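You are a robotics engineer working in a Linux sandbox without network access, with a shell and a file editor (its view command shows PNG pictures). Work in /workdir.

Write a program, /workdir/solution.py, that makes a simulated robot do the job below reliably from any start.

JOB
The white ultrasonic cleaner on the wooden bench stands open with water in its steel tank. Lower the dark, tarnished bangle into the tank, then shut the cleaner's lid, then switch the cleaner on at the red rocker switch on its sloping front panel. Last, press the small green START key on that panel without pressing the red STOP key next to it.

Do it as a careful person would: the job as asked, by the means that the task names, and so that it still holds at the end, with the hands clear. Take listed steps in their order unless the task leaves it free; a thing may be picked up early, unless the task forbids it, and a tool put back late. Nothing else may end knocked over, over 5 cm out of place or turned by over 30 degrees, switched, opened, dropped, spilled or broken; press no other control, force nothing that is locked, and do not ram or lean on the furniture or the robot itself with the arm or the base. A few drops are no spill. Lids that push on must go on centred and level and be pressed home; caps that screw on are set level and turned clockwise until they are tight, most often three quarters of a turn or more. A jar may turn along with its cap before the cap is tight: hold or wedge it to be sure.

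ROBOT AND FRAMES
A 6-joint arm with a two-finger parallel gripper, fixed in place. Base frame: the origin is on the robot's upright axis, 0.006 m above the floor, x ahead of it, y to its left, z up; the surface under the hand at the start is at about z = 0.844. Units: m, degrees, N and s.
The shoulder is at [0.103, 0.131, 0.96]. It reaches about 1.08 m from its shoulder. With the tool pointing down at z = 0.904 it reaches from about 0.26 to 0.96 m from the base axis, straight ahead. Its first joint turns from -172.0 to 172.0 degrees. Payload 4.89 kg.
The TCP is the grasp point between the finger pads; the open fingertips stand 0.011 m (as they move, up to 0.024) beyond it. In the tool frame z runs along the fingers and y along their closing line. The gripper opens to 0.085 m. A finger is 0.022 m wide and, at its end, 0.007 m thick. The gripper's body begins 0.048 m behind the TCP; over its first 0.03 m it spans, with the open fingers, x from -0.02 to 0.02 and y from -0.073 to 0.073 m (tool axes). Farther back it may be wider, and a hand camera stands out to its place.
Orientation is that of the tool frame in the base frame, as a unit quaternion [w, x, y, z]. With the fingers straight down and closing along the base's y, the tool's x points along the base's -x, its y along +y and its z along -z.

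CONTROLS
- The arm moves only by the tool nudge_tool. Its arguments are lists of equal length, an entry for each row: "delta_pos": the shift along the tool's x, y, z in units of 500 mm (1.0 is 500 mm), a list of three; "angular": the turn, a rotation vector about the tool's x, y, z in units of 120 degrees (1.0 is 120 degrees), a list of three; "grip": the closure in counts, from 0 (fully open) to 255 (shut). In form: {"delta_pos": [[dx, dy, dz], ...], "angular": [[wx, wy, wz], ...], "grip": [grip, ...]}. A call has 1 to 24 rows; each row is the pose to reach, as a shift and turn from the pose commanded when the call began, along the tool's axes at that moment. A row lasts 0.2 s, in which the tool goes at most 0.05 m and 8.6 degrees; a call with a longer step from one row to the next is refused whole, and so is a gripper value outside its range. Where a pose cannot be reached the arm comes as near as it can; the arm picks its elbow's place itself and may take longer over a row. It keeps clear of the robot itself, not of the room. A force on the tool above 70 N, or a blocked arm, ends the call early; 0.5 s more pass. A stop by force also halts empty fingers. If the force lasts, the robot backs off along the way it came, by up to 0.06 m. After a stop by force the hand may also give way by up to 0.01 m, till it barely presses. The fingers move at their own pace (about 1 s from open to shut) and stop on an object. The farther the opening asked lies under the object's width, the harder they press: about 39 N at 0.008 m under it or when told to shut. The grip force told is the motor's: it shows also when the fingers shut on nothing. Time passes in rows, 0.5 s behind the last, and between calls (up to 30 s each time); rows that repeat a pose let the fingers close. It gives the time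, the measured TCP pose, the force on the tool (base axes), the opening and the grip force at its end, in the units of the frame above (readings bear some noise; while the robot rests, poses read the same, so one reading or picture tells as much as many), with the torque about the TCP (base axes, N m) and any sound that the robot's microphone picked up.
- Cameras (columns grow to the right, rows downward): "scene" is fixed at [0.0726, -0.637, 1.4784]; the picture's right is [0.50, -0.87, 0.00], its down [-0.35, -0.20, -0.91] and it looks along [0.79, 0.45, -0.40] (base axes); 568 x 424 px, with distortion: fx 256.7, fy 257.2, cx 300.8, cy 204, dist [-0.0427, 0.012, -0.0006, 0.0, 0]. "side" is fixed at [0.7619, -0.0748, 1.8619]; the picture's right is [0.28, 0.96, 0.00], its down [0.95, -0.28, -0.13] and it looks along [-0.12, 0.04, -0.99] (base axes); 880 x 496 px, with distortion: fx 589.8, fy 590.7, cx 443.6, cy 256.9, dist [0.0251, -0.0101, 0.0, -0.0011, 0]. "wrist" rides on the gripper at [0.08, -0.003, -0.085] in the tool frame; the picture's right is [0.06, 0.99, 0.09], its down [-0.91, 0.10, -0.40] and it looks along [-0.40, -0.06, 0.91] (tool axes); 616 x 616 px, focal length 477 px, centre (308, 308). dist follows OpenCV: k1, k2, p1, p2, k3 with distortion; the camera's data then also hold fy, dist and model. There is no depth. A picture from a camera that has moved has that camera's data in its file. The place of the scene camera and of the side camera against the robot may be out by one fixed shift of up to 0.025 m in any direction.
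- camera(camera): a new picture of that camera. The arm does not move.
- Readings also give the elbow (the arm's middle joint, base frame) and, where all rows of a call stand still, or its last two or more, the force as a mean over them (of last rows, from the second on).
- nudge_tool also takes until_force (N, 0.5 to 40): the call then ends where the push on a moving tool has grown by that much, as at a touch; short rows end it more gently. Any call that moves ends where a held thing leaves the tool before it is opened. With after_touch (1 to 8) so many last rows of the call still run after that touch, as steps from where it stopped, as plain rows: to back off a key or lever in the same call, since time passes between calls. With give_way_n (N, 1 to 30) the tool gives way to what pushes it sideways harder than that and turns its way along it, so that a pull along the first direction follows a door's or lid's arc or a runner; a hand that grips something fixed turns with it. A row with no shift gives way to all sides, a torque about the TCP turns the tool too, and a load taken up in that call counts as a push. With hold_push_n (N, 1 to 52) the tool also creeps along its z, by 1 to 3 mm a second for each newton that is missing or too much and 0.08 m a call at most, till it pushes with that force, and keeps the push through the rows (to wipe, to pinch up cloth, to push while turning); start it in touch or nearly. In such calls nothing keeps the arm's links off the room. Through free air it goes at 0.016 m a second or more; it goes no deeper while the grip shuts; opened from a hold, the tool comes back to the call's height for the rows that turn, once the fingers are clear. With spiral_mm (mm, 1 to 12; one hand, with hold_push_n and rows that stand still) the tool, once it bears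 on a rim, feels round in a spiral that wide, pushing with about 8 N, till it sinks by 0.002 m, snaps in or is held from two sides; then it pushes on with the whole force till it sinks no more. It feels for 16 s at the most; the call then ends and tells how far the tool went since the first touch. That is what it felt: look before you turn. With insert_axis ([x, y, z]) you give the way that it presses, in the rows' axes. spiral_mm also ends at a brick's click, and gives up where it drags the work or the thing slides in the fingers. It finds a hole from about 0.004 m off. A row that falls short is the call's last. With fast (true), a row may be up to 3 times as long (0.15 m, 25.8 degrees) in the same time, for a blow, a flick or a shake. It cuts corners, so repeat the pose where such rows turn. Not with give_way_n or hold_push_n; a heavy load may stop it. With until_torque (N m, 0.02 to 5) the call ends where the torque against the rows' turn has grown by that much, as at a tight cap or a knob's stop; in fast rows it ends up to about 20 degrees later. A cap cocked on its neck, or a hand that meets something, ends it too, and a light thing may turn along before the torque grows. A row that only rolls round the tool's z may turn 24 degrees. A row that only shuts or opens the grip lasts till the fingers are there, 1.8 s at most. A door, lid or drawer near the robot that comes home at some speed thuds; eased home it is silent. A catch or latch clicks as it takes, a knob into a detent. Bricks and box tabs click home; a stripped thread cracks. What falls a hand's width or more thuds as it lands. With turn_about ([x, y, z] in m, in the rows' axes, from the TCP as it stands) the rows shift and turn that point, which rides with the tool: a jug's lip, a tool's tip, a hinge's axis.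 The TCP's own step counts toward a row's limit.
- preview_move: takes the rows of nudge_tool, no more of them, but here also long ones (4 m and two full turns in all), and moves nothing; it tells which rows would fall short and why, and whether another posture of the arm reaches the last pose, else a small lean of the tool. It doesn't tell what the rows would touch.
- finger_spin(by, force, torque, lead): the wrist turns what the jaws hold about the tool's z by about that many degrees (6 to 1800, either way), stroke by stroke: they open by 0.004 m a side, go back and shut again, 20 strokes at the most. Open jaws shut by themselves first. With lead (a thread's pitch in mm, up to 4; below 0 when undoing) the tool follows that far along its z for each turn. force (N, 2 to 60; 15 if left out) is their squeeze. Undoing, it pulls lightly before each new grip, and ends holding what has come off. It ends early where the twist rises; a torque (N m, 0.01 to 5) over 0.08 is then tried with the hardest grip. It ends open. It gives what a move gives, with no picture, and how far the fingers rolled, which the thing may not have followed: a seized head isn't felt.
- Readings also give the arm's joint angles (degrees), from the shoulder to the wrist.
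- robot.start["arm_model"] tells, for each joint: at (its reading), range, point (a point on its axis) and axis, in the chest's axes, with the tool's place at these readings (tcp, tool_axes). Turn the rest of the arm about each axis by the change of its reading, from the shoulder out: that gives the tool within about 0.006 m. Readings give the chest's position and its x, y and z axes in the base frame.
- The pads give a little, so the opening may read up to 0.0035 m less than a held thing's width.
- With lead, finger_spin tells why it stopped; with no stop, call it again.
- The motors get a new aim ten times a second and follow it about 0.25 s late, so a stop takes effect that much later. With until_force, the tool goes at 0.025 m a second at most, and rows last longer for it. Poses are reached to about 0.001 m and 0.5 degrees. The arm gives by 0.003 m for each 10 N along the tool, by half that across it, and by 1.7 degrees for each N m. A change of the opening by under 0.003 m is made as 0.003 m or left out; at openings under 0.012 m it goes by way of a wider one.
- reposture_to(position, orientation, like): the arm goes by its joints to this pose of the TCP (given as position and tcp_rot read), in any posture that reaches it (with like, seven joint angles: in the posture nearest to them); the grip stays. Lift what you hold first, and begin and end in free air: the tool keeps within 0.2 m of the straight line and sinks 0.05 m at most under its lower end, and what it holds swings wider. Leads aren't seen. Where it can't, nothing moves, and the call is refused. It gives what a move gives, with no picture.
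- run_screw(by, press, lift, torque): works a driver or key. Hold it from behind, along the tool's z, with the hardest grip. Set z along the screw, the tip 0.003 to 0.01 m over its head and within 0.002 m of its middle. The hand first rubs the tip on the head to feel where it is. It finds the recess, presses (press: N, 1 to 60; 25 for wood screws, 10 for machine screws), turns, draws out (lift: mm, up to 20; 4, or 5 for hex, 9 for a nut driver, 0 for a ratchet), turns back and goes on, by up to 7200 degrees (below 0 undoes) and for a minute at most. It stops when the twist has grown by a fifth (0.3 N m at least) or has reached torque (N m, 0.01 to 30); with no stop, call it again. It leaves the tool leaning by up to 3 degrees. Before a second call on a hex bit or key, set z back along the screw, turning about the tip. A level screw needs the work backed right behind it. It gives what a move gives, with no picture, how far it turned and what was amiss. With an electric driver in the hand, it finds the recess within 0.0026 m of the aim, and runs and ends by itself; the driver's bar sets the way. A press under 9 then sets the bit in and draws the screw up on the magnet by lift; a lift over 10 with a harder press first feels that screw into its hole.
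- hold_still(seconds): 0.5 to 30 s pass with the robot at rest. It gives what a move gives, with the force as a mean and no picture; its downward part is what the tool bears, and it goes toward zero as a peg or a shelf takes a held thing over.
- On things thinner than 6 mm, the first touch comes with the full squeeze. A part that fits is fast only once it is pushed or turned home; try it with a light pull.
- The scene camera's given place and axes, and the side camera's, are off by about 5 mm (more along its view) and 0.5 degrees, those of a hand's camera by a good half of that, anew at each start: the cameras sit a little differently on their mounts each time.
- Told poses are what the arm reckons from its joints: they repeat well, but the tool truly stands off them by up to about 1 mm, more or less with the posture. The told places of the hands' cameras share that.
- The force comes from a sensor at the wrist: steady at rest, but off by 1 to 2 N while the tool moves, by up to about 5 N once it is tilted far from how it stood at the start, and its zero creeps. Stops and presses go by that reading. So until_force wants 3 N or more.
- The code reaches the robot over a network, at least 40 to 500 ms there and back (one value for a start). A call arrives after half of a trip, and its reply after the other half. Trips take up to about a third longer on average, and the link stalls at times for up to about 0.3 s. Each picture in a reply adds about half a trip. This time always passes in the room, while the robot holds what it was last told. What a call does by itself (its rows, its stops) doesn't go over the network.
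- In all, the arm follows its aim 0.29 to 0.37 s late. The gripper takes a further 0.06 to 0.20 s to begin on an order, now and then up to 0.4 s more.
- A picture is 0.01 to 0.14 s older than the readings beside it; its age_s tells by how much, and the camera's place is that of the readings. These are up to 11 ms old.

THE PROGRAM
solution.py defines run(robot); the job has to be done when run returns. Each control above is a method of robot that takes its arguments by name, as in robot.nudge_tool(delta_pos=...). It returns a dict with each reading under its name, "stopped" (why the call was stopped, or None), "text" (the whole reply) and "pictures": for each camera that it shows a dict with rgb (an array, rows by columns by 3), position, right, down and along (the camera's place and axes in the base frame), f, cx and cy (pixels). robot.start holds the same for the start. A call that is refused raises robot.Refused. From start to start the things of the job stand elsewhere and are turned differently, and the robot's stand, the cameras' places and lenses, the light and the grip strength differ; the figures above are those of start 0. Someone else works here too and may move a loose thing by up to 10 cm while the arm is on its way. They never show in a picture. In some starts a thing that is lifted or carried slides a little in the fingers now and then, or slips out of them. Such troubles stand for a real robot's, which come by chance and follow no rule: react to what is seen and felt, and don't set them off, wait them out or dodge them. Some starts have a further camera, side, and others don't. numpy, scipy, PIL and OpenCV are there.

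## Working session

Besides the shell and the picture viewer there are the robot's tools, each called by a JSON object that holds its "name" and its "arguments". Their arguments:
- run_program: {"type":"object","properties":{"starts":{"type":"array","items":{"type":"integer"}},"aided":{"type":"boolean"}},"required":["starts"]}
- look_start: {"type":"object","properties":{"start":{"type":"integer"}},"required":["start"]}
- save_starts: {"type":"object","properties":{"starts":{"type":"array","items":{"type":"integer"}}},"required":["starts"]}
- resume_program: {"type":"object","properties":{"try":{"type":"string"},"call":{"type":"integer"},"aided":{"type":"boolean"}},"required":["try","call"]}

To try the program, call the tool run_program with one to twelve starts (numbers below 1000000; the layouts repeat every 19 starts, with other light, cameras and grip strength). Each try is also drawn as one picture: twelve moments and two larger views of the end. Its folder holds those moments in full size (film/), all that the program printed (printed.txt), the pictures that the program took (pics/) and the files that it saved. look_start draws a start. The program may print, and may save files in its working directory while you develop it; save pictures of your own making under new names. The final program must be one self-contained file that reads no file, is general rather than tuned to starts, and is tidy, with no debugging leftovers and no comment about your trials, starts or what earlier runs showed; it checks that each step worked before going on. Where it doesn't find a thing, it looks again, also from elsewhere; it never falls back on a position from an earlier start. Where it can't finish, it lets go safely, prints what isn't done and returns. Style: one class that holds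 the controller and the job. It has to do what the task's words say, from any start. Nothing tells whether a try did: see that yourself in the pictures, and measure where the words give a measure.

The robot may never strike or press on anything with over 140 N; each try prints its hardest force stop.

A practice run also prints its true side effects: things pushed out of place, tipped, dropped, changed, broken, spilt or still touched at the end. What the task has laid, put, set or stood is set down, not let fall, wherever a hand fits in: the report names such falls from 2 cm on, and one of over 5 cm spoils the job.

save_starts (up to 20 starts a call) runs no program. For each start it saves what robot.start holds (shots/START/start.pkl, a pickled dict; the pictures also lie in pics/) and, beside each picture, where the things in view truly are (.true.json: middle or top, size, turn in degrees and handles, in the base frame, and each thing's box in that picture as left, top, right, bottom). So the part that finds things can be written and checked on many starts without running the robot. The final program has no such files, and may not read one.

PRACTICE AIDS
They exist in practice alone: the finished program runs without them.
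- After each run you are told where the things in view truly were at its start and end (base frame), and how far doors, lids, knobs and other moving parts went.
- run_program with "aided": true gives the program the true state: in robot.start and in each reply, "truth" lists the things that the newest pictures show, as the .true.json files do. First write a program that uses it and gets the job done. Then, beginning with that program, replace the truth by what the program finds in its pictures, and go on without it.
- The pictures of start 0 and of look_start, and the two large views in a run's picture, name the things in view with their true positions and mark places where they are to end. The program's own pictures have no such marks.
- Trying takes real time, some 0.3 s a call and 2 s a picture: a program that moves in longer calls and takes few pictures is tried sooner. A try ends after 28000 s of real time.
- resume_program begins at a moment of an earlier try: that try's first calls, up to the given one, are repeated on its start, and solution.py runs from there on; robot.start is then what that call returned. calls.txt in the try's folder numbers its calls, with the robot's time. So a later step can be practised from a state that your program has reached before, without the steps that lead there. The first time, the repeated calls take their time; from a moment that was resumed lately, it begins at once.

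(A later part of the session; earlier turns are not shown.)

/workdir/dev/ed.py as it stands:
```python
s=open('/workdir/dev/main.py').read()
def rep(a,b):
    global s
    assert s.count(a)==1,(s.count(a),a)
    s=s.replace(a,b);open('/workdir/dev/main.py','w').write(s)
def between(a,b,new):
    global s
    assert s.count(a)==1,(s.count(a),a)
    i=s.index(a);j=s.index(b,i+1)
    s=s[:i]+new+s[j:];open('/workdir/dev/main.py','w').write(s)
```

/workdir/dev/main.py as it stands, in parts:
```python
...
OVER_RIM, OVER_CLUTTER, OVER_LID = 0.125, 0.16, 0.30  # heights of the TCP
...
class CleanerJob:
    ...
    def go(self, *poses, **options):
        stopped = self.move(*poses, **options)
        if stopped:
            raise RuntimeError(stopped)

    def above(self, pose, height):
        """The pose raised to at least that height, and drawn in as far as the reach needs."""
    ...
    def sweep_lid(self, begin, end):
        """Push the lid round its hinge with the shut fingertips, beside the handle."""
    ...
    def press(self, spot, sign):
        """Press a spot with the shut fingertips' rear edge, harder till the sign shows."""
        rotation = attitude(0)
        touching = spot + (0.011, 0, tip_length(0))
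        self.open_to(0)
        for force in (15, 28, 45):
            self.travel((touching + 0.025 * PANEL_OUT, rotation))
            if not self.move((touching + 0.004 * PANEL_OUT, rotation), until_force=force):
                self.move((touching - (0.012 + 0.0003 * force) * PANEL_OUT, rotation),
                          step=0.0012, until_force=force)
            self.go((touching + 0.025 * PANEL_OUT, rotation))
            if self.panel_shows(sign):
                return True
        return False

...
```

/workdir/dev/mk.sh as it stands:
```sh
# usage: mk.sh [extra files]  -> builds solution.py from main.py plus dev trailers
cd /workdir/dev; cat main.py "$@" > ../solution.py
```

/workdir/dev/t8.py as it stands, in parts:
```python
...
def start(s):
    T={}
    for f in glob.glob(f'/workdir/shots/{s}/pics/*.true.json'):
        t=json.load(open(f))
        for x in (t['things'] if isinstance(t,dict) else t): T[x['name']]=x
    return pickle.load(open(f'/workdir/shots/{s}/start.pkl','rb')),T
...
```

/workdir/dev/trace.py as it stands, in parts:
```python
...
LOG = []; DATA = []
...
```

{"name": "run_program", "arguments": {"starts": [100,101,102,103,104,105,106,107,108,109]}}

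```text
start 100: the program ran to its end; ended at 117 s after 66 calls; force stops 0; side effects: none; picture: runs/012_start100/film.png
truly, at the start (base frame, m): bangle middle [0.797, -0.279, 0.856], turned 77.0 degrees; cleaner tank top [0.664, -0.067, 0.881], turned 39.0 degrees; ultrasonic cleaner lid middle [0.611, -0.002, 1.042], turned to 89.2 degrees (shut 0.0, open 100.0); ultrasonic cleaner power switch middle [0.671, -0.221, 0.891], turned to -7.0 degrees (shut -7.0, open 7.0); ultrasonic cleaner start key middle [0.714, -0.204, 0.882], slid to -0.0 (shut 0.0, open 0.003); ultrasonic cleaner stop key middle [0.748, -0.176, 0.882], slid to -0.0 (shut 0.0, open 0.003); foil press lever middle [0.352, -0.428, 1.129], turned to -0.0 degrees (shut 0.0, open 70.0); foil press ram middle [0.392, -0.414, 0.974], slid to -0.0 (shut 0.0, open 0.042); foil press power switch middle [0.481, -0.27, 0.911], turned to -7.0 degrees (shut -7.0, open 7.0); foil press bed middle [0.392, -0.414, 0.882], slid to -0.0 (shut 0.0, open 0.007)
truly, at the end (base frame, m): bangle middle [0.662, -0.064, 0.89], turned 87.0 degrees; cleaner tank top [0.664, -0.067, 0.881], turned 39.0 degrees; ultrasonic cleaner lid middle [0.662, -0.065, 0.962], turned to -0.0 degrees (shut 0.0, open 100.0); ultrasonic cleaner power switch middle [0.67, -0.22, 0.891], turned to 7.0 degrees (shut -7.0, open 7.0); ultrasonic cleaner start key middle [0.714, -0.204, 0.882], slid to -0.0 (shut 0.0, open 0.003); ultrasonic cleaner stop key middle [0.748, -0.176, 0.882], slid to -0.0 (shut 0.0, open 0.003); ultrasonic cleaner timer dial middle [0.806, -0.115, 0.9], turned to 0.0 degrees (shut 0.0, open 60.0); pricing gun print key middle [0.708, -0.384, 0.894], slid to -0.0 (shut 0.0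, open 0.003); pricing gun middle [0.685, -0.388, 0.869], turned 100.0 degrees; foil press power switch middle [0.481, -0.27, 0.911], turned to -7.0 degrees (shut -7.0, open 7.0); water jug middle [0.987, -0.339, 0.922], turned 37.0 degrees; brooch box middle [1.014, -0.187, 0.867], turned 22.0 degrees; jewellery tray middle [0.875, -0.473, 0.855], turned -12.0 degrees; foil press ram middle [0.392, -0.414, 0.974], slid to -0.0 (shut 0.0, open 0.042); wallet middle [0.671, -0.566, 0.853], turned -18.0 degrees; brooch box middle [1.105, -0.272, 0.867], turned 20.0 degrees
truly, parts that move: ultrasonic cleaner lid turns from 0 (shut) to 100 (open) degrees: 89.2 at the start, -0 to 89.2 on the way, -0 at the end; ultrasonic cleaner power switch turns from -7 (shut) to 7 (open) degrees: -7 at the start, -7 to 7 on the way, 7 at the end; ultrasonic cleaner start key slides from 0 (shut) to 3 (open) mm: -0 at the start, -0 to 2 on the way, -0 at the end; ultrasonic cleaner stop key slides from 0 (shut) to 3 (open) mm: -0 at the start, -0 to -0 on the way, -0 at the end; foil press lever turns from 0 (shut) to 70 (open) degrees: -0 at the start, -0 to -0 on the way, -0 at the end; foil press ram slides from 0 (shut) to 42 (open) mm: -0 at the start, -0 to -0 on the way, -0 at the end; foil press power switch turns from -7 (shut) to 7 (open) degrees: -7 at the start, -7 to -7 on the way, -7 at the end; foil press bed slides from 0 (shut) to 7 (open) mm: -0 at the start, -0 to -0 on the way, -0 at the end
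Done: the bangle is in the tank, the lid is shut and the cleaner is running.

start 101: the program ran to its end; ended at 151 s after 74 calls; force stops 0; side effects: none; picture: runs/012_start101/film.png
truly, at the start (base frame, m): bangle middle [0.735, -0.308, 0.855], turned -154.0 degrees; cleaner tank top [0.633, -0.075, 0.88], turned 40.0 degrees; ultrasonic cleaner lid middle [0.57, 0.001, 1.04], turned to 100.0 degrees (shut 0.0, open 100.0); ultrasonic cleaner power switch middle [0.642, -0.229, 0.89], turned to -7.0 degrees (shut -7.0, open 7.0); ultrasonic cleaner start key middle [0.685, -0.211, 0.881], slid to -0.0 (shut 0.0, open 0.003); ultrasonic cleaner stop key middle [0.719, -0.183, 0.881], slid to -0.0 (shut 0.0, open 0.003); foil press lever middle [0.326, -0.44, 1.128], turned to -0.0 degrees (shut 0.0, open 70.0); foil press power switch middle [0.453, -0.28, 0.91], turned to -7.0 degrees (shut -7.0, open 7.0); foil press ram middle [0.366, -0.425, 0.973], slid to -0.0 (shut 0.0, open 0.042)
truly, at the end (base frame, m): bangle middle [0.632, -0.072, 0.889], turned -144.0 degrees; cleaner tank top [0.633, -0.075, 0.88], turned 40.0 degrees; ultrasonic cleaner lid middle [0.632, -0.073, 0.96], turned to -0.0 degrees (shut 0.0, open 100.0); ultrasonic cleaner power switch middle [0.642, -0.228, 0.89], turned to 7.0 degrees (shut -7.0, open 7.0); ultrasonic cleaner start key middle [0.685, -0.211, 0.881], slid to -0.0 (shut 0.0, open 0.003); ultrasonic cleaner stop key middle [0.719, -0.183, 0.881], slid to -0.0 (shut 0.0, open 0.003); ultrasonic cleaner timer dial middle [0.777, -0.121, 0.899], turned to 0.0 degrees (shut 0.0, open 60.0); pricing gun print key middle [0.613, -0.397, 0.893], slid to -0.0 (shut 0.0, open 0.003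); water jug middle [0.943, -0.321, 0.921], turned -29.0 degrees; pricing gun middle [0.59, -0.398, 0.868], turned 93.0 degrees; foil press power switch middle [0.453, -0.28, 0.91], turned to -7.0 degrees (shut -7.0, open 7.0); brooch box middle [0.971, -0.16, 0.866], turned 55.0 degrees; jewellery tray middle [0.795, -0.47, 0.854], turned 18.0 degrees; foil press ram middle [0.366, -0.425, 0.973], slid to -0.0 (shut 0.0, open 0.042); brooch box middle [1.072, -0.263, 0.866], turned 40.0 degrees; foil press bed middle [0.366, -0.425, 0.881], slid to -0.0 (shut 0.0, open 0.007)
truly, parts that move: ultrasonic cleaner lid turns from 0 (shut) to 100 (open) degrees: 100 at the start, -0 to 100 on the way, -0 at the end; ultrasonic cleaner power switch turns from -7 (shut) to 7 (open) degrees: -7 at the start, -7 to 7 on the way, 7 at the end; ultrasonic cleaner start key slides from 0 (shut) to 3 (open) mm: -0 at the start, -0 to 2.1 on the way, -0 at the end; ultrasonic cleaner stop key slides from 0 (shut) to 3 (open) mm: -0 at the start, -0 to -0 on the way, -0 at the end; foil press lever turns from 0 (shut) to 70 (open) degrees: -0 at the start, -0 to -0 on the way, -0 at the end; foil press power switch turns from -7 (shut) to 7 (open) degrees: -7 at the start, -7 to -7 on the way, -7 at the end; foil press ram slides from 0 (shut) to 42 (open) mm: -0 at the start, -0 to -0 on the way, -0 at the end; ultrasonic cleaner timer dial turns from 0 (shut) to 60 (open) degrees: 0 at the start, 0 to 0 on the way, 0 at the end
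Done: the bangle is in the tank, the lid is shut and the cleaner is running.

start 102: the program ran to its end; ended at 128 s after 66 calls; force stops 0; side effects: none; picture: runs/012_start102/film.png
truly, at the start (base frame, m): bangle middle [0.819, -0.183, 0.856], turned 127.0 degrees; cleaner tank top [0.718, 0.009, 0.882], turned 45.0 degrees; ultrasonic cleaner lid middle [0.654, 0.074, 1.043], turned to 94.2 degrees (shut 0.0, open 100.0); ultrasonic cleaner power switch middle [0.739, -0.143, 0.891], turned to -7.0 degrees (shut -7.0, open 7.0); ultrasonic cleaner start key middle [0.78, -0.122, 0.883], slid to -0.0 (shut 0.0, open 0.003); ultrasonic cleaner stop key middle [0.811, -0.091, 0.883], slid to -0.0 (shut 0.0, open 0.003); foil press lever middle [0.441, -0.379, 1.13], turned to -0.0 degrees (shut 0.0, open 70.0); snap press lever middle [0.206, -0.611, 1.121], turned to -0.0 degrees (shut 0.0, open 70.0); foil press ram middle [0.479, -0.361, 0.975], slid to -0.0 (shut 0.0, open 0.042); snap press ram middle [0.244, -0.593, 0.973], slid to -0.0 (shut 0.0, open 0.042)
truly, at the end (base frame, m): bangle middle [0.716, 0.011, 0.89], turned 146.0 degrees; cleaner tank top [0.718, 0.009, 0.882], turned 45.0 degrees; ultrasonic cleaner lid middle [0.716, 0.011, 0.962], turned to -0.0 degrees (shut 0.0, open 100.0); ultrasonic cleaner power switch middle [0.738, -0.143, 0.892], turned to 7.0 degrees (shut -7.0, open 7.0); ultrasonic cleaner start key middle [0.78, -0.122, 0.883], slid to -0.0 (shut 0.0, open 0.003); ultrasonic cleaner stop key middle [0.811, -0.091, 0.883], slid to -0.0 (shut 0.0, open 0.003); ultrasonic cleaner timer dial middle [0.864, -0.025, 0.901], turned to 0.0 degrees (shut 0.0, open 60.0); pricing gun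 print key middle [0.757, -0.286, 0.895], slid to -0.0 (shut 0.0, open 0.003); pricing gun middle [0.747, -0.306, 0.87], turned 153.0 degrees; water jug middle [1.053, -0.195, 0.923], turned 5.0 degrees; foil press power switch middle [0.555, -0.21, 0.912], turned to -7.0 degrees (shut -7.0, open 7.0); brooch box middle [1.088, -0.072, 0.867], turned 42.0 degrees; jewellery tray middle [0.957, -0.383, 0.855], turned 100.0 degrees; foil press ram middle [0.479, -0.361, 0.975], slid to -0.0 (shut 0.0, open 0.042); brooch box middle [1.174, -0.152, 0.867], turned 50.0 degrees; foil press bed middle [0.479, -0.361, 0.883], slid to -0.0 (shut 0.0, open 0.007)
truly, parts that move: ultrasonic cleaner lid turns from 0 (shut) to 100 (open) degrees: 94.2 at the start, -0 to 94.2 on the way, -0 at the end; ultrasonic cleaner power switch turns from -7 (shut) to 7 (open) degrees: -7 at the start, -7 to 7 on the way, 7 at the end; ultrasonic cleaner start key slides from 0 (shut) to 3 (open) mm: -0 at the start, -0 to 2.8 on the way, -0 at the end; ultrasonic cleaner stop key slides from 0 (shut) to 3 (open) mm: -0 at the start, -0 to -0 on the way, -0 at the end; foil press lever turns from 0 (shut) to 70 (open) degrees: -0 at the start, -0 to -0 on the way, -0 at the end; snap press lever turns from 0 (shut) to 70 (open) degrees: -0 at the start, -0 to -0 on the way, -0 at the end; foil press ram slides from 0 (shut) to 42 (open) mm: -0 at the start, -0 to -0 on the way, -0 at the end; snap press ram slides from 0 (shut) to 42 (open) mm: -0 at the start, -0 to -0 on the way, -0 at the end
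Done: the bangle is in the tank, the lid is shut and the cleaner is running.

start 103: the program ran to its end; ended at 123 s after 66 calls; force stops 0; side effects: none; picture: runs/012_start103/film.png
truly, at the start (base frame, m): bangle middle [0.782, -0.123, 0.868], turned 137.0 degrees; cleaner tank top [0.645, 0.066, 0.894], turned 52.0 degrees; ultrasonic cleaner lid middle [0.58, 0.117, 1.055], turned to 88.6 degrees (shut 0.0, open 100.0); ultrasonic cleaner power switch middle [0.685, -0.082, 0.903], turned to -7.0 degrees (shut -7.0, open 7.0); ultrasonic cleaner start key middle [0.724, -0.056, 0.895], slid to -0.0 (shut 0.0, open 0.003); ultrasonic cleaner stop key middle [0.751, -0.022, 0.895], slid to -0.0 (shut 0.0, open 0.003)
truly, at the end (base frame, m): bangle middle [0.644, 0.066, 0.902], turned 176.0 degrees; cleaner tank top [0.645, 0.066, 0.894], turned 52.0 degrees; ultrasonic cleaner lid middle [0.643, 0.068, 0.974], turned to -0.0 degrees (shut 0.0, open 100.0); ultrasonic cleaner power switch middle [0.685, -0.082, 0.904], turned to 7.0 degrees (shut -7.0, open 7.0); ultrasonic cleaner start key middle [0.724, -0.056, 0.895], slid to -0.0 (shut 0.0, open 0.003); ultrasonic cleaner stop key middle [0.751, -0.022, 0.895], slid to -0.0 (shut 0.0, open 0.003); ultrasonic cleaner timer dial middle [0.795, 0.051, 0.913], turned to 0.0 degrees (shut 0.0, open 60.0); pricing gun print key middle [0.724, -0.222, 0.907], slid to -0.0 (shut 0.0, open 0.003); pricing gun middle [0.703, -0.233, 0.882], turned 118.0 degrees; foil press power switch middle [0.511, -0.172, 0.924], turned to -7.0 degrees (shut -7.0, open 7.0); water jug middle [1.013, -0.113, 0.935], turned 17.0 degrees; brooch box middle [0.984, 0.025, 0.879], turned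 37.0 degrees; jewellery tray middle [0.905, -0.305, 0.867], turned 14.0 degrees; foil press ram middle [0.455, -0.331, 0.987], slid to -0.0 (shut 0.0, open 0.042); brooch box middle [1.113, -0.027, 0.879], turned 52.0 degrees; foil press bed middle [0.455, -0.331, 0.895], slid to -0.0 (shut 0.0, open 0.007)
truly, parts that move: ultrasonic cleaner lid turns from 0 (shut) to 100 (open) degrees: 88.6 at the start, -0 to 88.6 on the way, -0 at the end; ultrasonic cleaner power switch turns from -7 (shut) to 7 (open) degrees: -7 at the start, -7 to 7 on the way, 7 at the end; ultrasonic cleaner start key slides from 0 (shut) to 3 (open) mm: -0 at the start, -0 to 1.9 on the way, -0 at the end; ultrasonic cleaner stop key slides from 0 (shut) to 3 (open) mm: -0 at the start, -0 to -0 on the way, -0 at the end; foil press lever turns from 0 (shut) to 70 (open) degrees: -0 at the start, -0 to -0 on the way, -0 at the end; ultrasonic cleaner timer dial turns from 0 (shut) to 60 (open) degrees: 0 at the start, 0 to 0 on the way, 0 at the end; pricing gun print key slides from 0 (shut) to 3 (open) mm: -0 at the start, -0 to -0 on the way, -0 at the end; foil press power switch turns from -7 (shut) to 7 (open) degrees: -7 at the start, -7 to -7 on the way, -7 at the end
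Done: the bangle is in the tank, the lid is shut and the cleaner is running.

start 104: the program ran to its end; ended at 133 s after 66 calls; force stops 0; side effects: none; picture: runs/012_start104/film.png
truly, at the start (base frame, m): bangle middle [0.811, -0.176, 0.864], turned 13.0 degrees; cleaner tank top [0.684, 0.01, 0.889], turned 51.0 degrees; ultrasonic cleaner lid middle [0.608, 0.072, 1.049], turned to 100.0 degrees (shut 0.0, open 100.0); ultrasonic cleaner power switch middle [0.721, -0.14, 0.899], turned to -7.0 degrees (shut -7.0, open 7.0); ultrasonic cleaner start key middle [0.76, -0.115, 0.89], slid to -0.0 (shut 0.0, open 0.003); ultrasonic cleaner stop key middle [0.788, -0.081, 0.89], slid to -0.0 (shut 0.0, open 0.003); foil press lever middle [0.45, -0.406, 1.137], turned to -0.0 degrees (shut 0.0, open 70.0); foil press power switch middle [0.545, -0.225, 0.919], turned to -7.0 degrees (shut -7.0, open 7.0); foil press ram middle [0.486, -0.384, 0.982], slid to -0.0 (shut 0.0, open 0.042)
truly, at the end (base frame, m): bangle middle [0.681, 0.013, 0.898], turned 17.0 degrees; cleaner tank top [0.684, 0.01, 0.889], turned 51.0 degrees; ultrasonic cleaner lid middle [0.683, 0.011, 0.97], turned to -0.0 degrees (shut 0.0, open 100.0); ultrasonic cleaner power switch middle [0.721, -0.139, 0.899], turned to 7.0 degrees (shut -7.0, open 7.0); ultrasonic cleaner start key middle [0.76, -0.115, 0.89], slid to -0.0 (shut 0.0, open 0.003); ultrasonic cleaner stop key middle [0.788, -0.081, 0.89], slid to -0.0 (shut 0.0, open 0.003); ultrasonic cleaner timer dial middle [0.834, -0.009, 0.908], turned to 0.0 degrees (shut 0.0, open 60.0); pricing gun print key middle [0.798, -0.287, 0.902], slid to -0.0 (shut 0.0, open 0.003); pricing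 gun middle [0.777, -0.297, 0.877], turned 116.0 degrees; foil press power switch middle [0.545, -0.225, 0.919], turned to -7.0 degrees (shut -7.0, open 7.0); water jug middle [1.061, -0.162, 0.93], turned 11.0 degrees; brooch box middle [1.054, -0.051, 0.875], turned 73.0 degrees; jewellery tray middle [0.962, -0.323, 0.863], turned 61.0 degrees; foil press ram middle [0.486, -0.384, 0.982], slid to -0.0 (shut 0.0, open 0.042); wallet middle [0.766, -0.479, 0.861], turned 64.0 degrees; foil press bed middle [0.486, -0.384, 0.89], slid to -0.0 (shut 0.0, open 0.007)
truly, parts that move: ultrasonic cleaner lid turns from 0 (shut) to 100 (open) degrees: 100 at the start, -0 to 100 on the way, -0 at the end; ultrasonic cleaner power switch turns from -7 (shut) to 7 (open) degrees: -7 at the start, -7 to 7 on the way, 7 at the end; ultrasonic cleaner start key slides from 0 (shut) to 3 (open) mm: -0 at the start, -0 to 2.6 on the way, -0 at the end; ultrasonic cleaner stop key slides from 0 (shut) to 3 (open) mm: -0 at the start, -0 to -0 on the way, -0 at the end; foil press lever turns from 0 (shut) to 70 (open) degrees: -0 at the start, -0 to -0 on the way, -0 at the end; foil press power switch turns from -7 (shut) to 7 (open) degrees: -7 at the start, -7 to -7 on the way, -7 at the end; foil press ram slides from 0 (shut) to 42 (open) mm: -0 at the start, -0 to -0 on the way, -0 at the end; ultrasonic cleaner timer dial turns from 0 (shut) to 60 (open) degrees: 0 at the start, 0 to 0 on the way, 0 at the end
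Done: the bangle is in the tank, the lid is shut and the cleaner is running.

start 105: the program ran to its end; ended at 113 s after 66 calls; force stops 0; side effects: none; picture: runs/012_start105/film.png
truly, at the start (base frame, m): bangle middle [0.779, -0.146, 0.849], turned -73.0 degrees; cleaner tank top [0.653, 0.034, 0.874], turned 50.0 degrees; ultrasonic cleaner lid middle [0.587, 0.089, 1.036], turned to 91.2 degrees (shut 0.0, open 100.0); ultrasonic cleaner power switch middle [0.689, -0.116, 0.884], turned to -7.0 degrees (shut -7.0, open 7.0); ultrasonic cleaner start key middle [0.728, -0.091, 0.875], slid to -0.0 (shut 0.0, open 0.003); ultrasonic cleaner stop key middle [0.756, -0.058, 0.875], slid to -0.0 (shut 0.0, open 0.003); foil press lever middle [0.415, -0.38, 1.123], turned to -0.0 degrees (shut 0.0, open 70.0); foil press power switch middle [0.512, -0.2, 0.905], turned to -7.0 degrees (shut -7.0, open 7.0); foil press ram middle [0.452, -0.358, 0.968], slid to -0.0 (shut 0.0, open 0.042)
truly, at the end (base frame, m): bangle middle [0.65, 0.037, 0.883], turned -63.0 degrees; cleaner tank top [0.653, 0.034, 0.874], turned 50.0 degrees; ultrasonic cleaner lid middle [0.652, 0.035, 0.955], turned to -0.0 degrees (shut 0.0, open 100.0); ultrasonic cleaner power switch middle [0.689, -0.116, 0.885], turned to 7.0 degrees (shut -7.0, open 7.0); ultrasonic cleaner start key middle [0.728, -0.091, 0.875], slid to -0.0 (shut 0.0, open 0.003); ultrasonic cleaner stop key middle [0.756, -0.058, 0.875], slid to -0.0 (shut 0.0, open 0.003); ultrasonic cleaner timer dial middle [0.802, 0.013, 0.894], turned to 0.0 degrees (shut 0.0, open 60.0); pricing gun print key middle [0.724, -0.302, 0.888], slid to -0.0 (shut 0.0, open 0.003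); water jug middle [1.01, -0.128, 0.915], turned -3.0 degrees; pricing gun middle [0.702, -0.307, 0.863], turned 102.0 degrees; foil press power switch middle [0.512, -0.2, 0.905], turned to -7.0 degrees (shut -7.0, open 7.0); jewellery tray middle [0.868, -0.306, 0.848], turned 65.0 degrees; brooch box middle [1.022, -0.008, 0.86], turned 44.0 degrees; foil press ram middle [0.452, -0.358, 0.968], slid to -0.0 (shut 0.0, open 0.042); brooch box middle [1.118, -0.074, 0.86], turned 50.0 degrees; wallet middle [0.751, -0.456, 0.846], turned -11.0 degrees
truly, parts that move: ultrasonic cleaner lid turns from 0 (shut) to 100 (open) degrees: 91.2 at the start, -0 to 91.2 on the way, -0 at the end; ultrasonic cleaner power switch turns from -7 (shut) to 7 (open) degrees: -7 at the start, -7 to 7 on the way, 7 at the end; ultrasonic cleaner start key slides from 0 (shut) to 3 (open) mm: -0 at the start, -0 to 2 on the way, -0 at the end; ultrasonic cleaner stop key slides from 0 (shut) to 3 (open) mm: -0 at the start, -0 to -0 on the way, -0 at the end; foil press lever turns from 0 (shut) to 70 (open) degrees: -0 at the start, -0 to -0 on the way, -0 at the end; foil press power switch turns from -7 (shut) to 7 (open) degrees: -7 at the start, -7 to -7 on the way, -7 at the end; foil press ram slides from 0 (shut) to 42 (open) mm: -0 at the start, -0 to -0 on the way, -0 at the end; ultrasonic cleaner timer dial turns from 0 (shut) to 60 (open) degrees: 0 at the start, 0 to 0 on the way, 0 at the end
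Done: the bangle is in the tank, the lid is shut and the cleaner is running.

start 106: the program ran to its end; ended at 136 s after 66 calls; force stops 0; side effects: none; picture: runs/012_start106/film.png
truly, at the start (base frame, m): bangle middle [0.749, -0.301, 0.866], turned 55.0 degrees; cleaner tank top [0.643, -0.088, 0.891], turned 39.0 degrees; ultrasonic cleaner lid middle [0.589, -0.021, 1.053], turned to 91.2 degrees (shut 0.0, open 100.0); ultrasonic cleaner power switch middle [0.649, -0.242, 0.901], turned to -7.0 degrees (shut -7.0, open 7.0); ultrasonic cleaner start key middle [0.692, -0.225, 0.892], slid to -0.0 (shut 0.0, open 0.003); ultrasonic cleaner stop key middle [0.726, -0.197, 0.892], slid to -0.0 (shut 0.0, open 0.003)
truly, at the end (base frame, m): bangle middle [0.641, -0.085, 0.9], turned 66.0 degrees; cleaner tank top [0.643, -0.088, 0.891], turned 39.0 degrees; ultrasonic cleaner lid middle [0.641, -0.086, 0.972], turned to -0.0 degrees (shut 0.0, open 100.0); ultrasonic cleaner power switch middle [0.648, -0.241, 0.902], turned to 7.0 degrees (shut -7.0, open 7.0); ultrasonic cleaner start key middle [0.692, -0.225, 0.892], slid to -0.0 (shut 0.0, open 0.003); ultrasonic cleaner stop key middle [0.726, -0.197, 0.892], slid to -0.0 (shut 0.0, open 0.003); ultrasonic cleaner timer dial middle [0.785, -0.137, 0.911], turned to 0.0 degrees (shut 0.0, open 60.0); pricing gun print key middle [0.645, -0.401, 0.905], slid to -0.0 (shut 0.0, open 0.003); pricing gun middle [0.622, -0.403, 0.88], turned 96.0 degrees; water jug middle [0.931, -0.352, 0.932], turned -59.0 degrees; foil press power switch middle [0.459, -0.29, 0.922], turned to -7.0 degrees (shut -7.0, open 7.0); brooch box middle [0.991, -0.201, 0.877], turned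 74.0 degrees; jewellery tray middle [0.849, -0.494, 0.865], turned -3.0 degrees; foil press ram middle [0.369, -0.433, 0.985], slid to -0.0 (shut 0.0, open 0.042); foil press bed middle [0.369, -0.433, 0.892], slid to -0.0 (shut 0.0, open 0.007); brooch box middle [1.091, -0.34, 0.877], turned 54.0 degrees
truly, parts that move: ultrasonic cleaner lid turns from 0 (shut) to 100 (open) degrees: 91.2 at the start, -0 to 91.2 on the way, -0 at the end; ultrasonic cleaner power switch turns from -7 (shut) to 7 (open) degrees: -7 at the start, -7 to 7 on the way, 7 at the end; ultrasonic cleaner start key slides from 0 (shut) to 3 (open) mm: -0 at the start, -0 to 2.8 on the way, -0 at the end; ultrasonic cleaner stop key slides from 0 (shut) to 3 (open) mm: -0 at the start, -0 to -0 on the way, -0 at the end; ultrasonic cleaner timer dial turns from 0 (shut) to 60 (open) degrees: 0 at the start, 0 to 0 on the way, 0 at the end; pricing gun print key slides from 0 (shut) to 3 (open) mm: -0 at the start, -0 to -0 on the way, -0 at the end; foil press power switch turns from -7 (shut) to 7 (open) degrees: -7 at the start, -7 to -7 on the way, -7 at the end; foil press ram slides from 0 (shut) to 42 (open) mm: -0 at the start, -0 to -0 on the way, -0 at the end
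Done: the bangle is in the tank, the lid is shut and the cleaner is running.

start 107: the program ran to its end; ended at 115 s after 66 calls; force stops 0; side effects: none; picture: runs/012_start107/film.png
truly, at the start (base frame, m): bangle middle [0.822, -0.141, 0.865], turned -45.0 degrees; cleaner tank top [0.702, 0.036, 0.89], turned 52.0 degrees; ultrasonic cleaner lid middle [0.627, 0.095, 1.051], turned to 98.0 degrees (shut 0.0, open 100.0); ultrasonic cleaner power switch middle [0.742, -0.113, 0.9], turned to -7.0 degrees (shut -7.0, open 7.0); ultrasonic cleaner start key middle [0.78, -0.087, 0.892], slid to -0.0 (shut 0.0, open 0.003); ultrasonic cleaner stop key middle [0.808, -0.052, 0.892], slid to -0.0 (shut 0.0, open 0.003)
truly, at the end (base frame, m): bangle middle [0.7, 0.039, 0.899], turned -47.0 degrees; cleaner tank top [0.702, 0.036, 0.89], turned 52.0 degrees; ultrasonic cleaner lid middle [0.7, 0.037, 0.971], turned to -0.0 degrees (shut 0.0, open 100.0); ultrasonic cleaner power switch middle [0.742, -0.112, 0.901], turned to 7.0 degrees (shut -7.0, open 7.0); ultrasonic cleaner start key middle [0.78, -0.087, 0.892], slid to -0.0 (shut 0.0, open 0.003); ultrasonic cleaner stop key middle [0.808, -0.052, 0.892], slid to -0.0 (shut 0.0, open 0.003); ultrasonic cleaner timer dial middle [0.852, 0.02, 0.91], turned to 0.0 degrees (shut 0.0, open 60.0); pricing gun print key middle [0.797, -0.308, 0.904], slid to -0.0 (shut 0.0, open 0.003); water jug middle [1.049, -0.121, 0.932], turned 23.0 degrees; foil press power switch middle [0.568, -0.202, 0.921], turned to -7.0 degrees (shut -7.0, open 7.0); pricing gun middle [0.79, -0.33, 0.879], turned 161.0 degrees; brooch box middle [1.079, -0.007, 0.876], turned 28.0 degrees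; jewellery tray middle [0.996, -0.328, 0.864], turned 44.0 degrees; foil press ram middle [0.512, -0.361, 0.984], slid to -0.0 (shut 0.0, open 0.042); foil press bed middle [0.512, -0.361, 0.892], slid to -0.0 (shut 0.0, open 0.007); foil press lever middle [0.476, -0.384, 1.139], turned to -0.0 degrees (shut 0.0, open 70.0)
truly, parts that move: ultrasonic cleaner lid turns from 0 (shut) to 100 (open) degrees: 98 at the start, -0 to 98 on the way, -0 at the end; ultrasonic cleaner power switch turns from -7 (shut) to 7 (open) degrees: -7 at the start, -7 to 7 on the way, 7 at the end; ultrasonic cleaner start key slides from 0 (shut) to 3 (open) mm: -0 at the start, -0 to 2.1 on the way, -0 at the end; ultrasonic cleaner stop key slides from 0 (shut) to 3 (open) mm: -0 at the start, -0 to -0 on the way, -0 at the end; foil press lever turns from 0 (shut) to 70 (open) degrees: -0 at the start, -0 to -0 on the way, -0 at the end; foil press power switch turns from -7 (shut) to 7 (open) degrees: -7 at the start, -7 to -7 on the way, -7 at the end; ultrasonic cleaner timer dial turns from 0 (shut) to 60 (open) degrees: 0 at the start, 0 to 0 on the way, 0 at the end; pricing gun print key slides from 0 (shut) to 3 (open) mm: -0 at the start, -0 to -0 on the way, -0 at the end
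Done: the bangle is in the tank, the lid is shut and the cleaner is running.

start 108: the program ran to its end; ended at 129 s after 74 calls; force stops 0; side effects: none; picture: runs/012_start108/film.png
truly, at the start (base frame, m): bangle middle [0.737, -0.285, 0.855], turned -131.0 degrees; cleaner tank top [0.658, -0.073, 0.88], turned 40.0 degrees; ultrasonic cleaner lid middle [0.602, -0.008, 1.041], turned to 90.6 degrees (shut 0.0, open 100.0); ultrasonic cleaner power switch middle [0.668, -0.226, 0.89], turned to -7.0 degrees (shut -7.0, open 7.0); ultrasonic cleaner start key middle [0.71, -0.208, 0.881], slid to -0.0 (shut 0.0, open 0.003); ultrasonic cleaner stop key middle [0.744, -0.18, 0.881], slid to -0.0 (shut 0.0, open 0.003)
truly, at the end (base frame, m): bangle middle [0.655, -0.069, 0.889], turned -121.0 degrees; cleaner tank top [0.658, -0.073, 0.88], turned 40.0 degrees; ultrasonic cleaner lid middle [0.656, -0.071, 0.961], turned to -0.0 degrees (shut 0.0, open 100.0); ultrasonic cleaner power switch middle [0.667, -0.226, 0.89], turned to 7.0 degrees (shut -7.0, open 7.0); ultrasonic cleaner start key middle [0.71, -0.208, 0.881], slid to -0.0 (shut 0.0, open 0.003); ultrasonic cleaner stop key middle [0.744, -0.18, 0.881], slid to -0.0 (shut 0.0, open 0.003); ultrasonic cleaner timer dial middle [0.801, -0.118, 0.899], turned to 0.0 degrees (shut 0.0, open 60.0); pricing gun print key middle [0.703, -0.419, 0.893], slid to -0.0 (shut 0.0, open 0.003); foil press power switch middle [0.479, -0.279, 0.91], turned to -7.0 degrees (shut -7.0, open 7.0); pricing gun middle [0.684, -0.432, 0.868], turned 126.0 degrees; water jug middle [0.992, -0.352, 0.921], turned -18.0 degrees; brooch box middle [1.0, -0.19, 0.866], turned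 62.0 degrees; jewellery tray middle [0.818, -0.452, 0.854], turned 56.0 degrees; foil press ram middle [0.393, -0.425, 0.973], slid to -0.0 (shut 0.0, open 0.042); brooch box middle [1.108, -0.264, 0.866], turned 47.0 degrees; foil press bed middle [0.393, -0.425, 0.881], slid to -0.0 (shut 0.0, open 0.007)
truly, parts that move: ultrasonic cleaner lid turns from 0 (shut) to 100 (open) degrees: 90.6 at the start, -0 to 90.6 on the way, -0 at the end; ultrasonic cleaner power switch turns from -7 (shut) to 7 (open) degrees: -7 at the start, -7 to 7 on the way, 7 at the end; ultrasonic cleaner start key slides from 0 (shut) to 3 (open) mm: -0 at the start, -0 to 3 on the way, -0 at the end; ultrasonic cleaner stop key slides from 0 (shut) to 3 (open) mm: -0 at the start, -0 to -0 on the way, -0 at the end; ultrasonic cleaner timer dial turns from 0 (shut) to 60 (open) degrees: 0 at the start, 0 to 0 on the way, 0 at the end; pricing gun print key slides from 0 (shut) to 3 (open) mm: -0 at the start, -0 to -0 on the way, -0 at the end; foil press power switch turns from -7 (shut) to 7 (open) degrees: -7 at the start, -7 to -7 on the way, -7 at the end; foil press ram slides from 0 (shut) to 42 (open) mm: -0 at the start, -0 to -0 on the way, -0 at the end
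Done: the bangle is in the tank, the lid is shut and the cleaner is running.

start 109: the program ran to its end; ended at 149 s after 67 calls; force stops 0; side effects: none; picture: runs/012_start109/film.png
truly, at the start (base frame, m): bangle middle [0.863, -0.116, 0.866], turned -132.0 degrees; cleaner tank top [0.699, 0.066, 0.891], turned 50.0 degrees; ultrasonic cleaner lid middle [0.627, 0.125, 1.052], turned to 96.3 degrees (shut 0.0, open 100.0); ultrasonic cleaner power switch middle [0.736, -0.084, 0.901], turned to -7.0 degrees (shut -7.0, open 7.0); ultrasonic cleaner start key middle [0.775, -0.059, 0.892], slid to -0.0 (shut 0.0, open 0.003); ultrasonic cleaner stop key middle [0.803, -0.025, 0.892], slid to -0.0 (shut 0.0, open 0.003); foil press lever middle [0.462, -0.349, 1.139], turned to -0.0 degrees (shut 0.0, open 70.0); foil press ram middle [0.499, -0.327, 0.984], slid to -0.0 (shut 0.0, open 0.042); foil press power switch middle [0.559, -0.169, 0.921], turned to -7.0 degrees (shut -7.0, open 7.0); foil press bed middle [0.499, -0.327, 0.892], slid to -0.0 (shut 0.0, open 0.007)
truly, at the end (base frame, m): bangle middle [0.698, 0.068, 0.9], turned -6.0 degrees; cleaner tank top [0.699, 0.066, 0.891], turned 50.0 degrees; ultrasonic cleaner lid middle [0.698, 0.067, 0.972], turned to -0.0 degrees (shut 0.0, open 100.0); ultrasonic cleaner power switch middle [0.735, -0.084, 0.901], turned to 7.0 degrees (shut -7.0, open 7.0); ultrasonic cleaner start key middle [0.775, -0.059, 0.892], slid to -0.0 (shut 0.0, open 0.003); ultrasonic cleaner stop key middle [0.803, -0.025, 0.892], slid to -0.0 (shut 0.0, open 0.003); ultrasonic cleaner timer dial middle [0.849, 0.046, 0.91], turned to 0.0 degrees (shut 0.0, open 60.0); pricing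 gun print key middle [0.775, -0.184, 0.904], slid to -0.0 (shut 0.0, open 0.003); pricing gun middle [0.763, -0.204, 0.879], turned 148.0 degrees; foil press power switch middle [0.559, -0.169, 0.921], turned to -7.0 degrees (shut -7.0, open 7.0); jewellery tray middle [0.942, -0.245, 0.865], turned 58.0 degrees; brooch box middle [1.051, 0.03, 0.877], turned 11.0 degrees; water jug middle [1.125, -0.133, 0.932], turned 0.0 degrees; foil press ram middle [0.499, -0.327, 0.984], slid to -0.0 (shut 0.0, open 0.042); brooch box middle [1.165, -0.041, 0.877], turned 50.0 degrees; wallet middle [0.864, -0.414, 0.863], turned -10.0 degrees
truly, parts that move: ultrasonic cleaner lid turns from 0 (shut) to 100 (open) degrees: 96.3 at the start, -0 to 96.3 on the way, -0 at the end; ultrasonic cleaner power switch turns from -7 (shut) to 7 (open) degrees: -7 at the start, -7 to 7 on the way, 7 at the end; ultrasonic cleaner start key slides from 0 (shut) to 3 (open) mm: -0 at the start, -0 to 1.8 on the way, -0 at the end; ultrasonic cleaner stop key slides from 0 (shut) to 3 (open) mm: -0 at the start, -0 to -0 on the way, -0 at the end; foil press lever turns from 0 (shut) to 70 (open) degrees: -0 at the start, -0 to -0 on the way, -0 at the end; foil press ram slides from 0 (shut) to 42 (open) mm: -0 at the start, -0 to -0 on the way, -0 at the end; foil press power switch turns from -7 (shut) to 7 (open) degrees: -7 at the start, -7 to -7 on the way, -7 at the end; foil press bed slides from 0 (shut) to 7 (open) mm: -0 at the start, -0 to -0 on the way, -0 at the end
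Done: the bangle is in the tank, the lid is shut and the cleaner is running.
```

```bash
cd /workdir && ls runs/012_start109/pics | tail -8; python3 - <<'EOF'
import glob, cv2, numpy as np
rows=[]
for s in (109,103,100,105):
    fs=sorted(glob.glob(f'runs/012_start{s}/pics/*wrist.png'))[-3:]
    print(fs)
    ims=[cv2.imread(f)[130:400,120:520] for f in fs]
    for im,f in zip(ims,fs): cv2.putText(im,f'{s} '+f[-13:-10],(4,16),0,0.5,(0,0,255),1)
    rows.append(np.hstack(ims))
cv2.imwrite('viz/panel_check.jpg',np.vstack(rows))
EOF
```

```text
068_wrist.json
068_wrist.png
070_wrist.json
070_wrist.png
079_wrist.json
079_wrist.png
088_wrist.json
088_wrist.png
['runs/012_start109/pics/070_wrist.png', 'runs/012_start109/pics/079_wrist.png', 'runs/012_start109/pics/088_wrist.png']
['runs/012_start103/pics/067_wrist.png', 'runs/012_start103/pics/075_wrist.png', 'runs/012_start103/pics/084_wrist.png']
['runs/012_start100/pics/066_wrist.png', 'runs/012_start100/pics/074_wrist.png', 'runs/012_start100/pics/083_wrist.png']
['runs/012_start105/pics/065_wrist.png', 'runs/012_start105/pics/073_wrist.png', 'runs/012_start105/pics/082_wrist.png']
```

View /workdir/runs/012_start109/film.png

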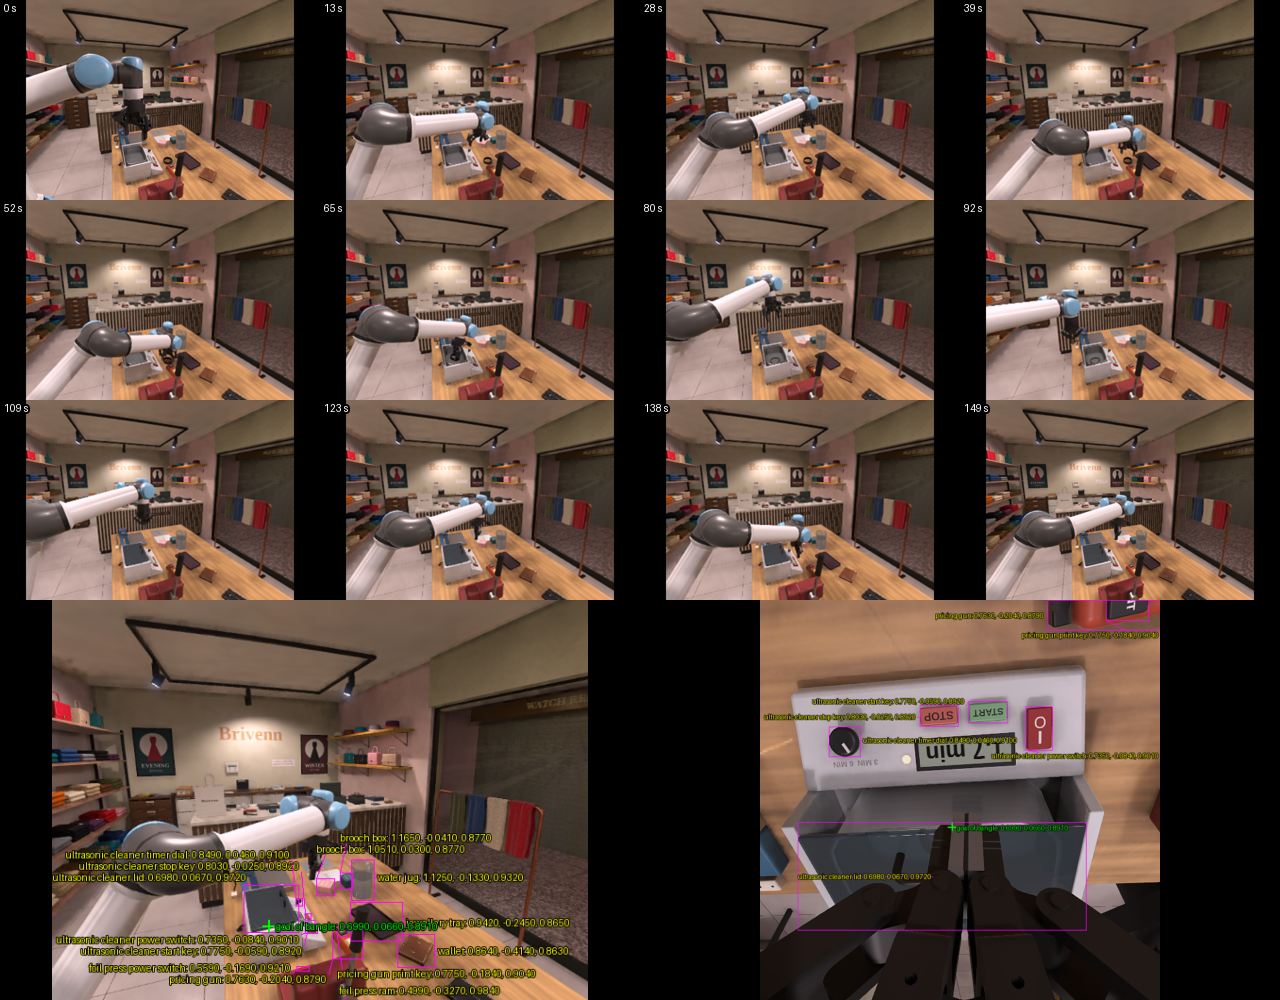

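View /workdir/viz/panel_check.jpg

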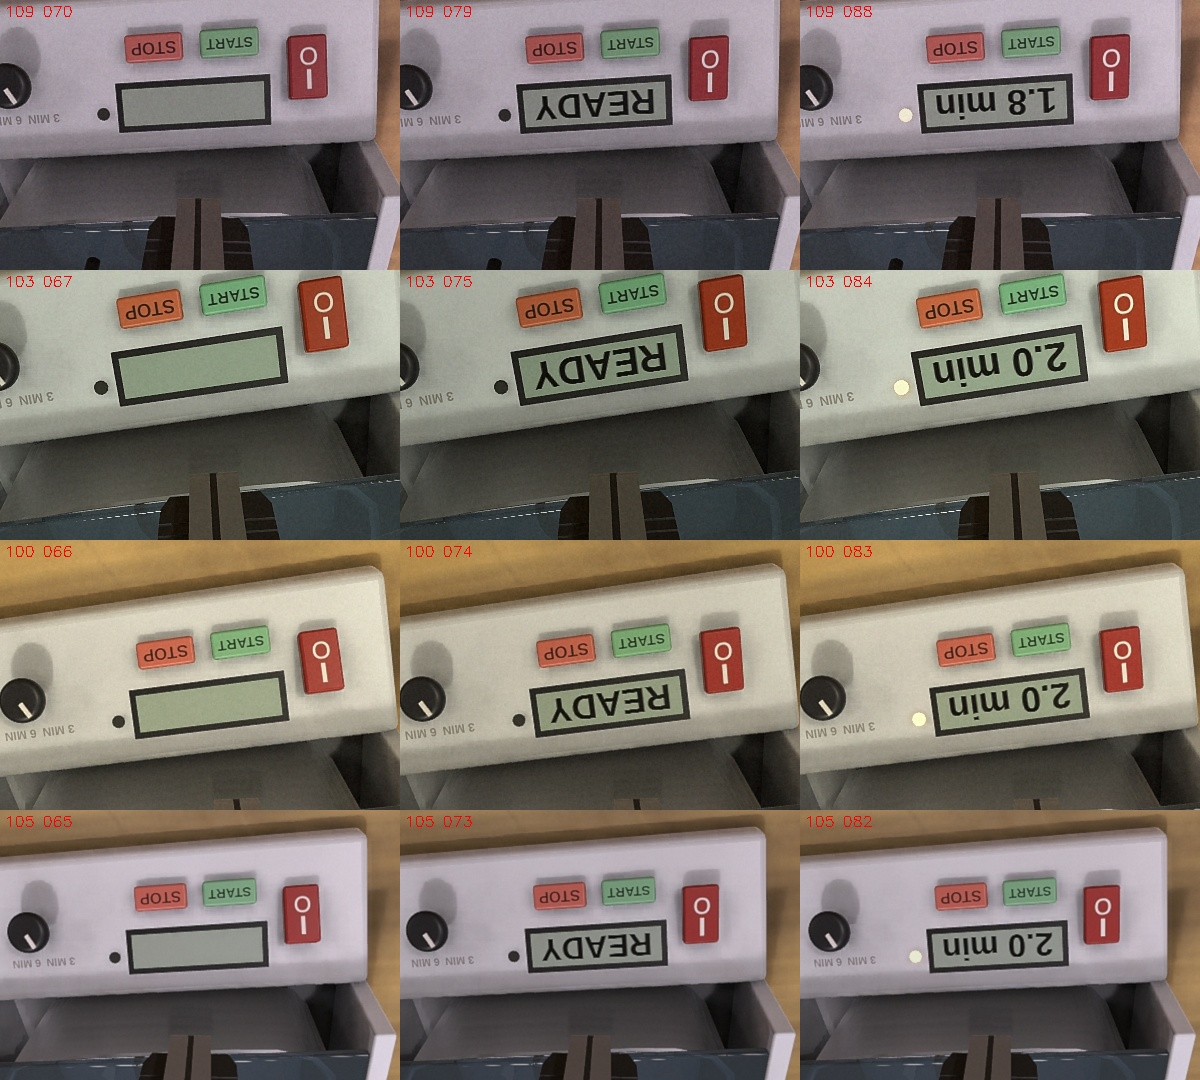

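```bash
cd /workdir && ls runs/012_start109; tail -12 runs/012_start109/calls.txt | cut -c1-260; echo; for d in runs/010_start*; do echo $d; grep -E "^  \. t=.* (15|28|45) " $d/log.txt | cut -c1-200; done
```

```text
calls.txt
film
film.png
pics
printed.txt
solution.py
56 127.2 s nudge_tool
57 131.1 s nudge_tool
58 132.4 s nudge_tool
59 134.5 s nudge_tool
60 134.9 s camera
61 136.4 s nudge_tool
62 138.5 s nudge_tool
63 140.3 s nudge_tool
64 144.5 s nudge_tool
65 145.9 s nudge_tool
66 148.0 s nudge_tool
67 148.5 s camera

runs/010_start2
  . t=99.0 n=1 15 [ 0.1252 -0.0919  0.0487] w=0.0000 gf=19 q6=-158 el=76 
  . t=102.7 n=18 15 [ 0.1217 -0.0922  0.0422] w=0.0000 gf=15 q6=-158 el=77 ['heard: click', 'stopped in row 16: TOUCH']
  . t=110.1 n=1 15 [ 0.1509 -0.0473  0.0317] w=0.0000 gf=19 q6=-156 el=66 
  . t=114.0 n=18 15 [ 0.1483 -0.0484  0.0257] w=0.0000 gf=15 q6=-155 el=68 ['heard: click', 'stopped in row 16: TOUCH']
runs/010_start3
  . t=123.7 n=1 15 [ 0.1248 -0.0919  0.0487] w=0.0000 gf=19 q6=-160 el=88 
  . t=127.2 n=18 15 [ 0.1215 -0.0919  0.0421] w=0.0000 gf=13 q6=-159 el=89 ['heard: click', 'stopped in row 15: TOUCH']
  . t=134.0 n=1 15 [ 0.1508 -0.0486  0.0321] w=0.0000 gf=18 q6=-157 el=80 
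  . t=137.7 n=18 15 [ 0.1476 -0.0485  0.025 ] w=0.0000 gf=13 q6=-157 el=81 ['heard: click', 'stopped in row 16: TOUCH']
runs/010_start5
  . t=111.0 n=1 15 [ 0.1249 -0.0923  0.0487] w=0.0000 gf=20 q6=-161 el=90 
  . t=114.9 n=18 15 [ 0.1217 -0.0924  0.0421] w=0.0000 gf=22 q6=-161 el=92 ['heard: click', 'stopped in row 16: TOUCH']
  . t=123.4 n=1 15 [ 0.1509 -0.0479  0.0322] w=0.0000 gf=20 q6=-158 el=83 
  . t=127.4 n=18 15 [ 0.1473 -0.0483  0.0253] w=0.0000 gf=22 q6=-158 el=84 ['heard: click', 'stopped in row 16: TOUCH']
runs/010_start7
  . t=136.9 n=1 15 [ 0.1247 -0.0916  0.0483] w=0.0000 gf=18 q6=-158 el=81 
  . t=140.5 n=17 15 [ 0.1209 -0.0922  0.0429] w=0.0000 gf=14 q6=-158 el=83 ['heard: click', 'stopped in row 14: TOUCH']
  . t=148.0 n=1 15 [ 0.1515 -0.0476  0.0323] w=0.0000 gf=17 q6=-155 el=73 
  . t=151.8 n=18 15 [ 0.148  -0.0479  0.0251] w=0.0000 gf=14 q6=-156 el=74 ['heard: click', 'stopped in row 16: TOUCH']
```

```bash
cd /workdir/dev && cat > e21.py <<'EOF'
from ed import *
rep('for force in (15, 28, 45):','for force in (24, 32, 40):')
EOF
python3 e21.py && cat > lidtest.py <<'EOF'


class LidJob(CleanerJob):
    def load_bangle(s):
        a = [45, 62, 80][int(s.robot.start['pictures']['wrist']['rgb'].sum()) % 3]
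        s.sweep_lid(108, a); s.go(s.above(s.pose, OVER_LID)); LOG.append('DROP lid pushed to %d' % a)
        super().load_bangle()
JOB = LidJob
EOF
sh mk.sh trace.py lidtest.py && cd .. && python3 -c "import solution" && echo ok
```

```text
ok
```

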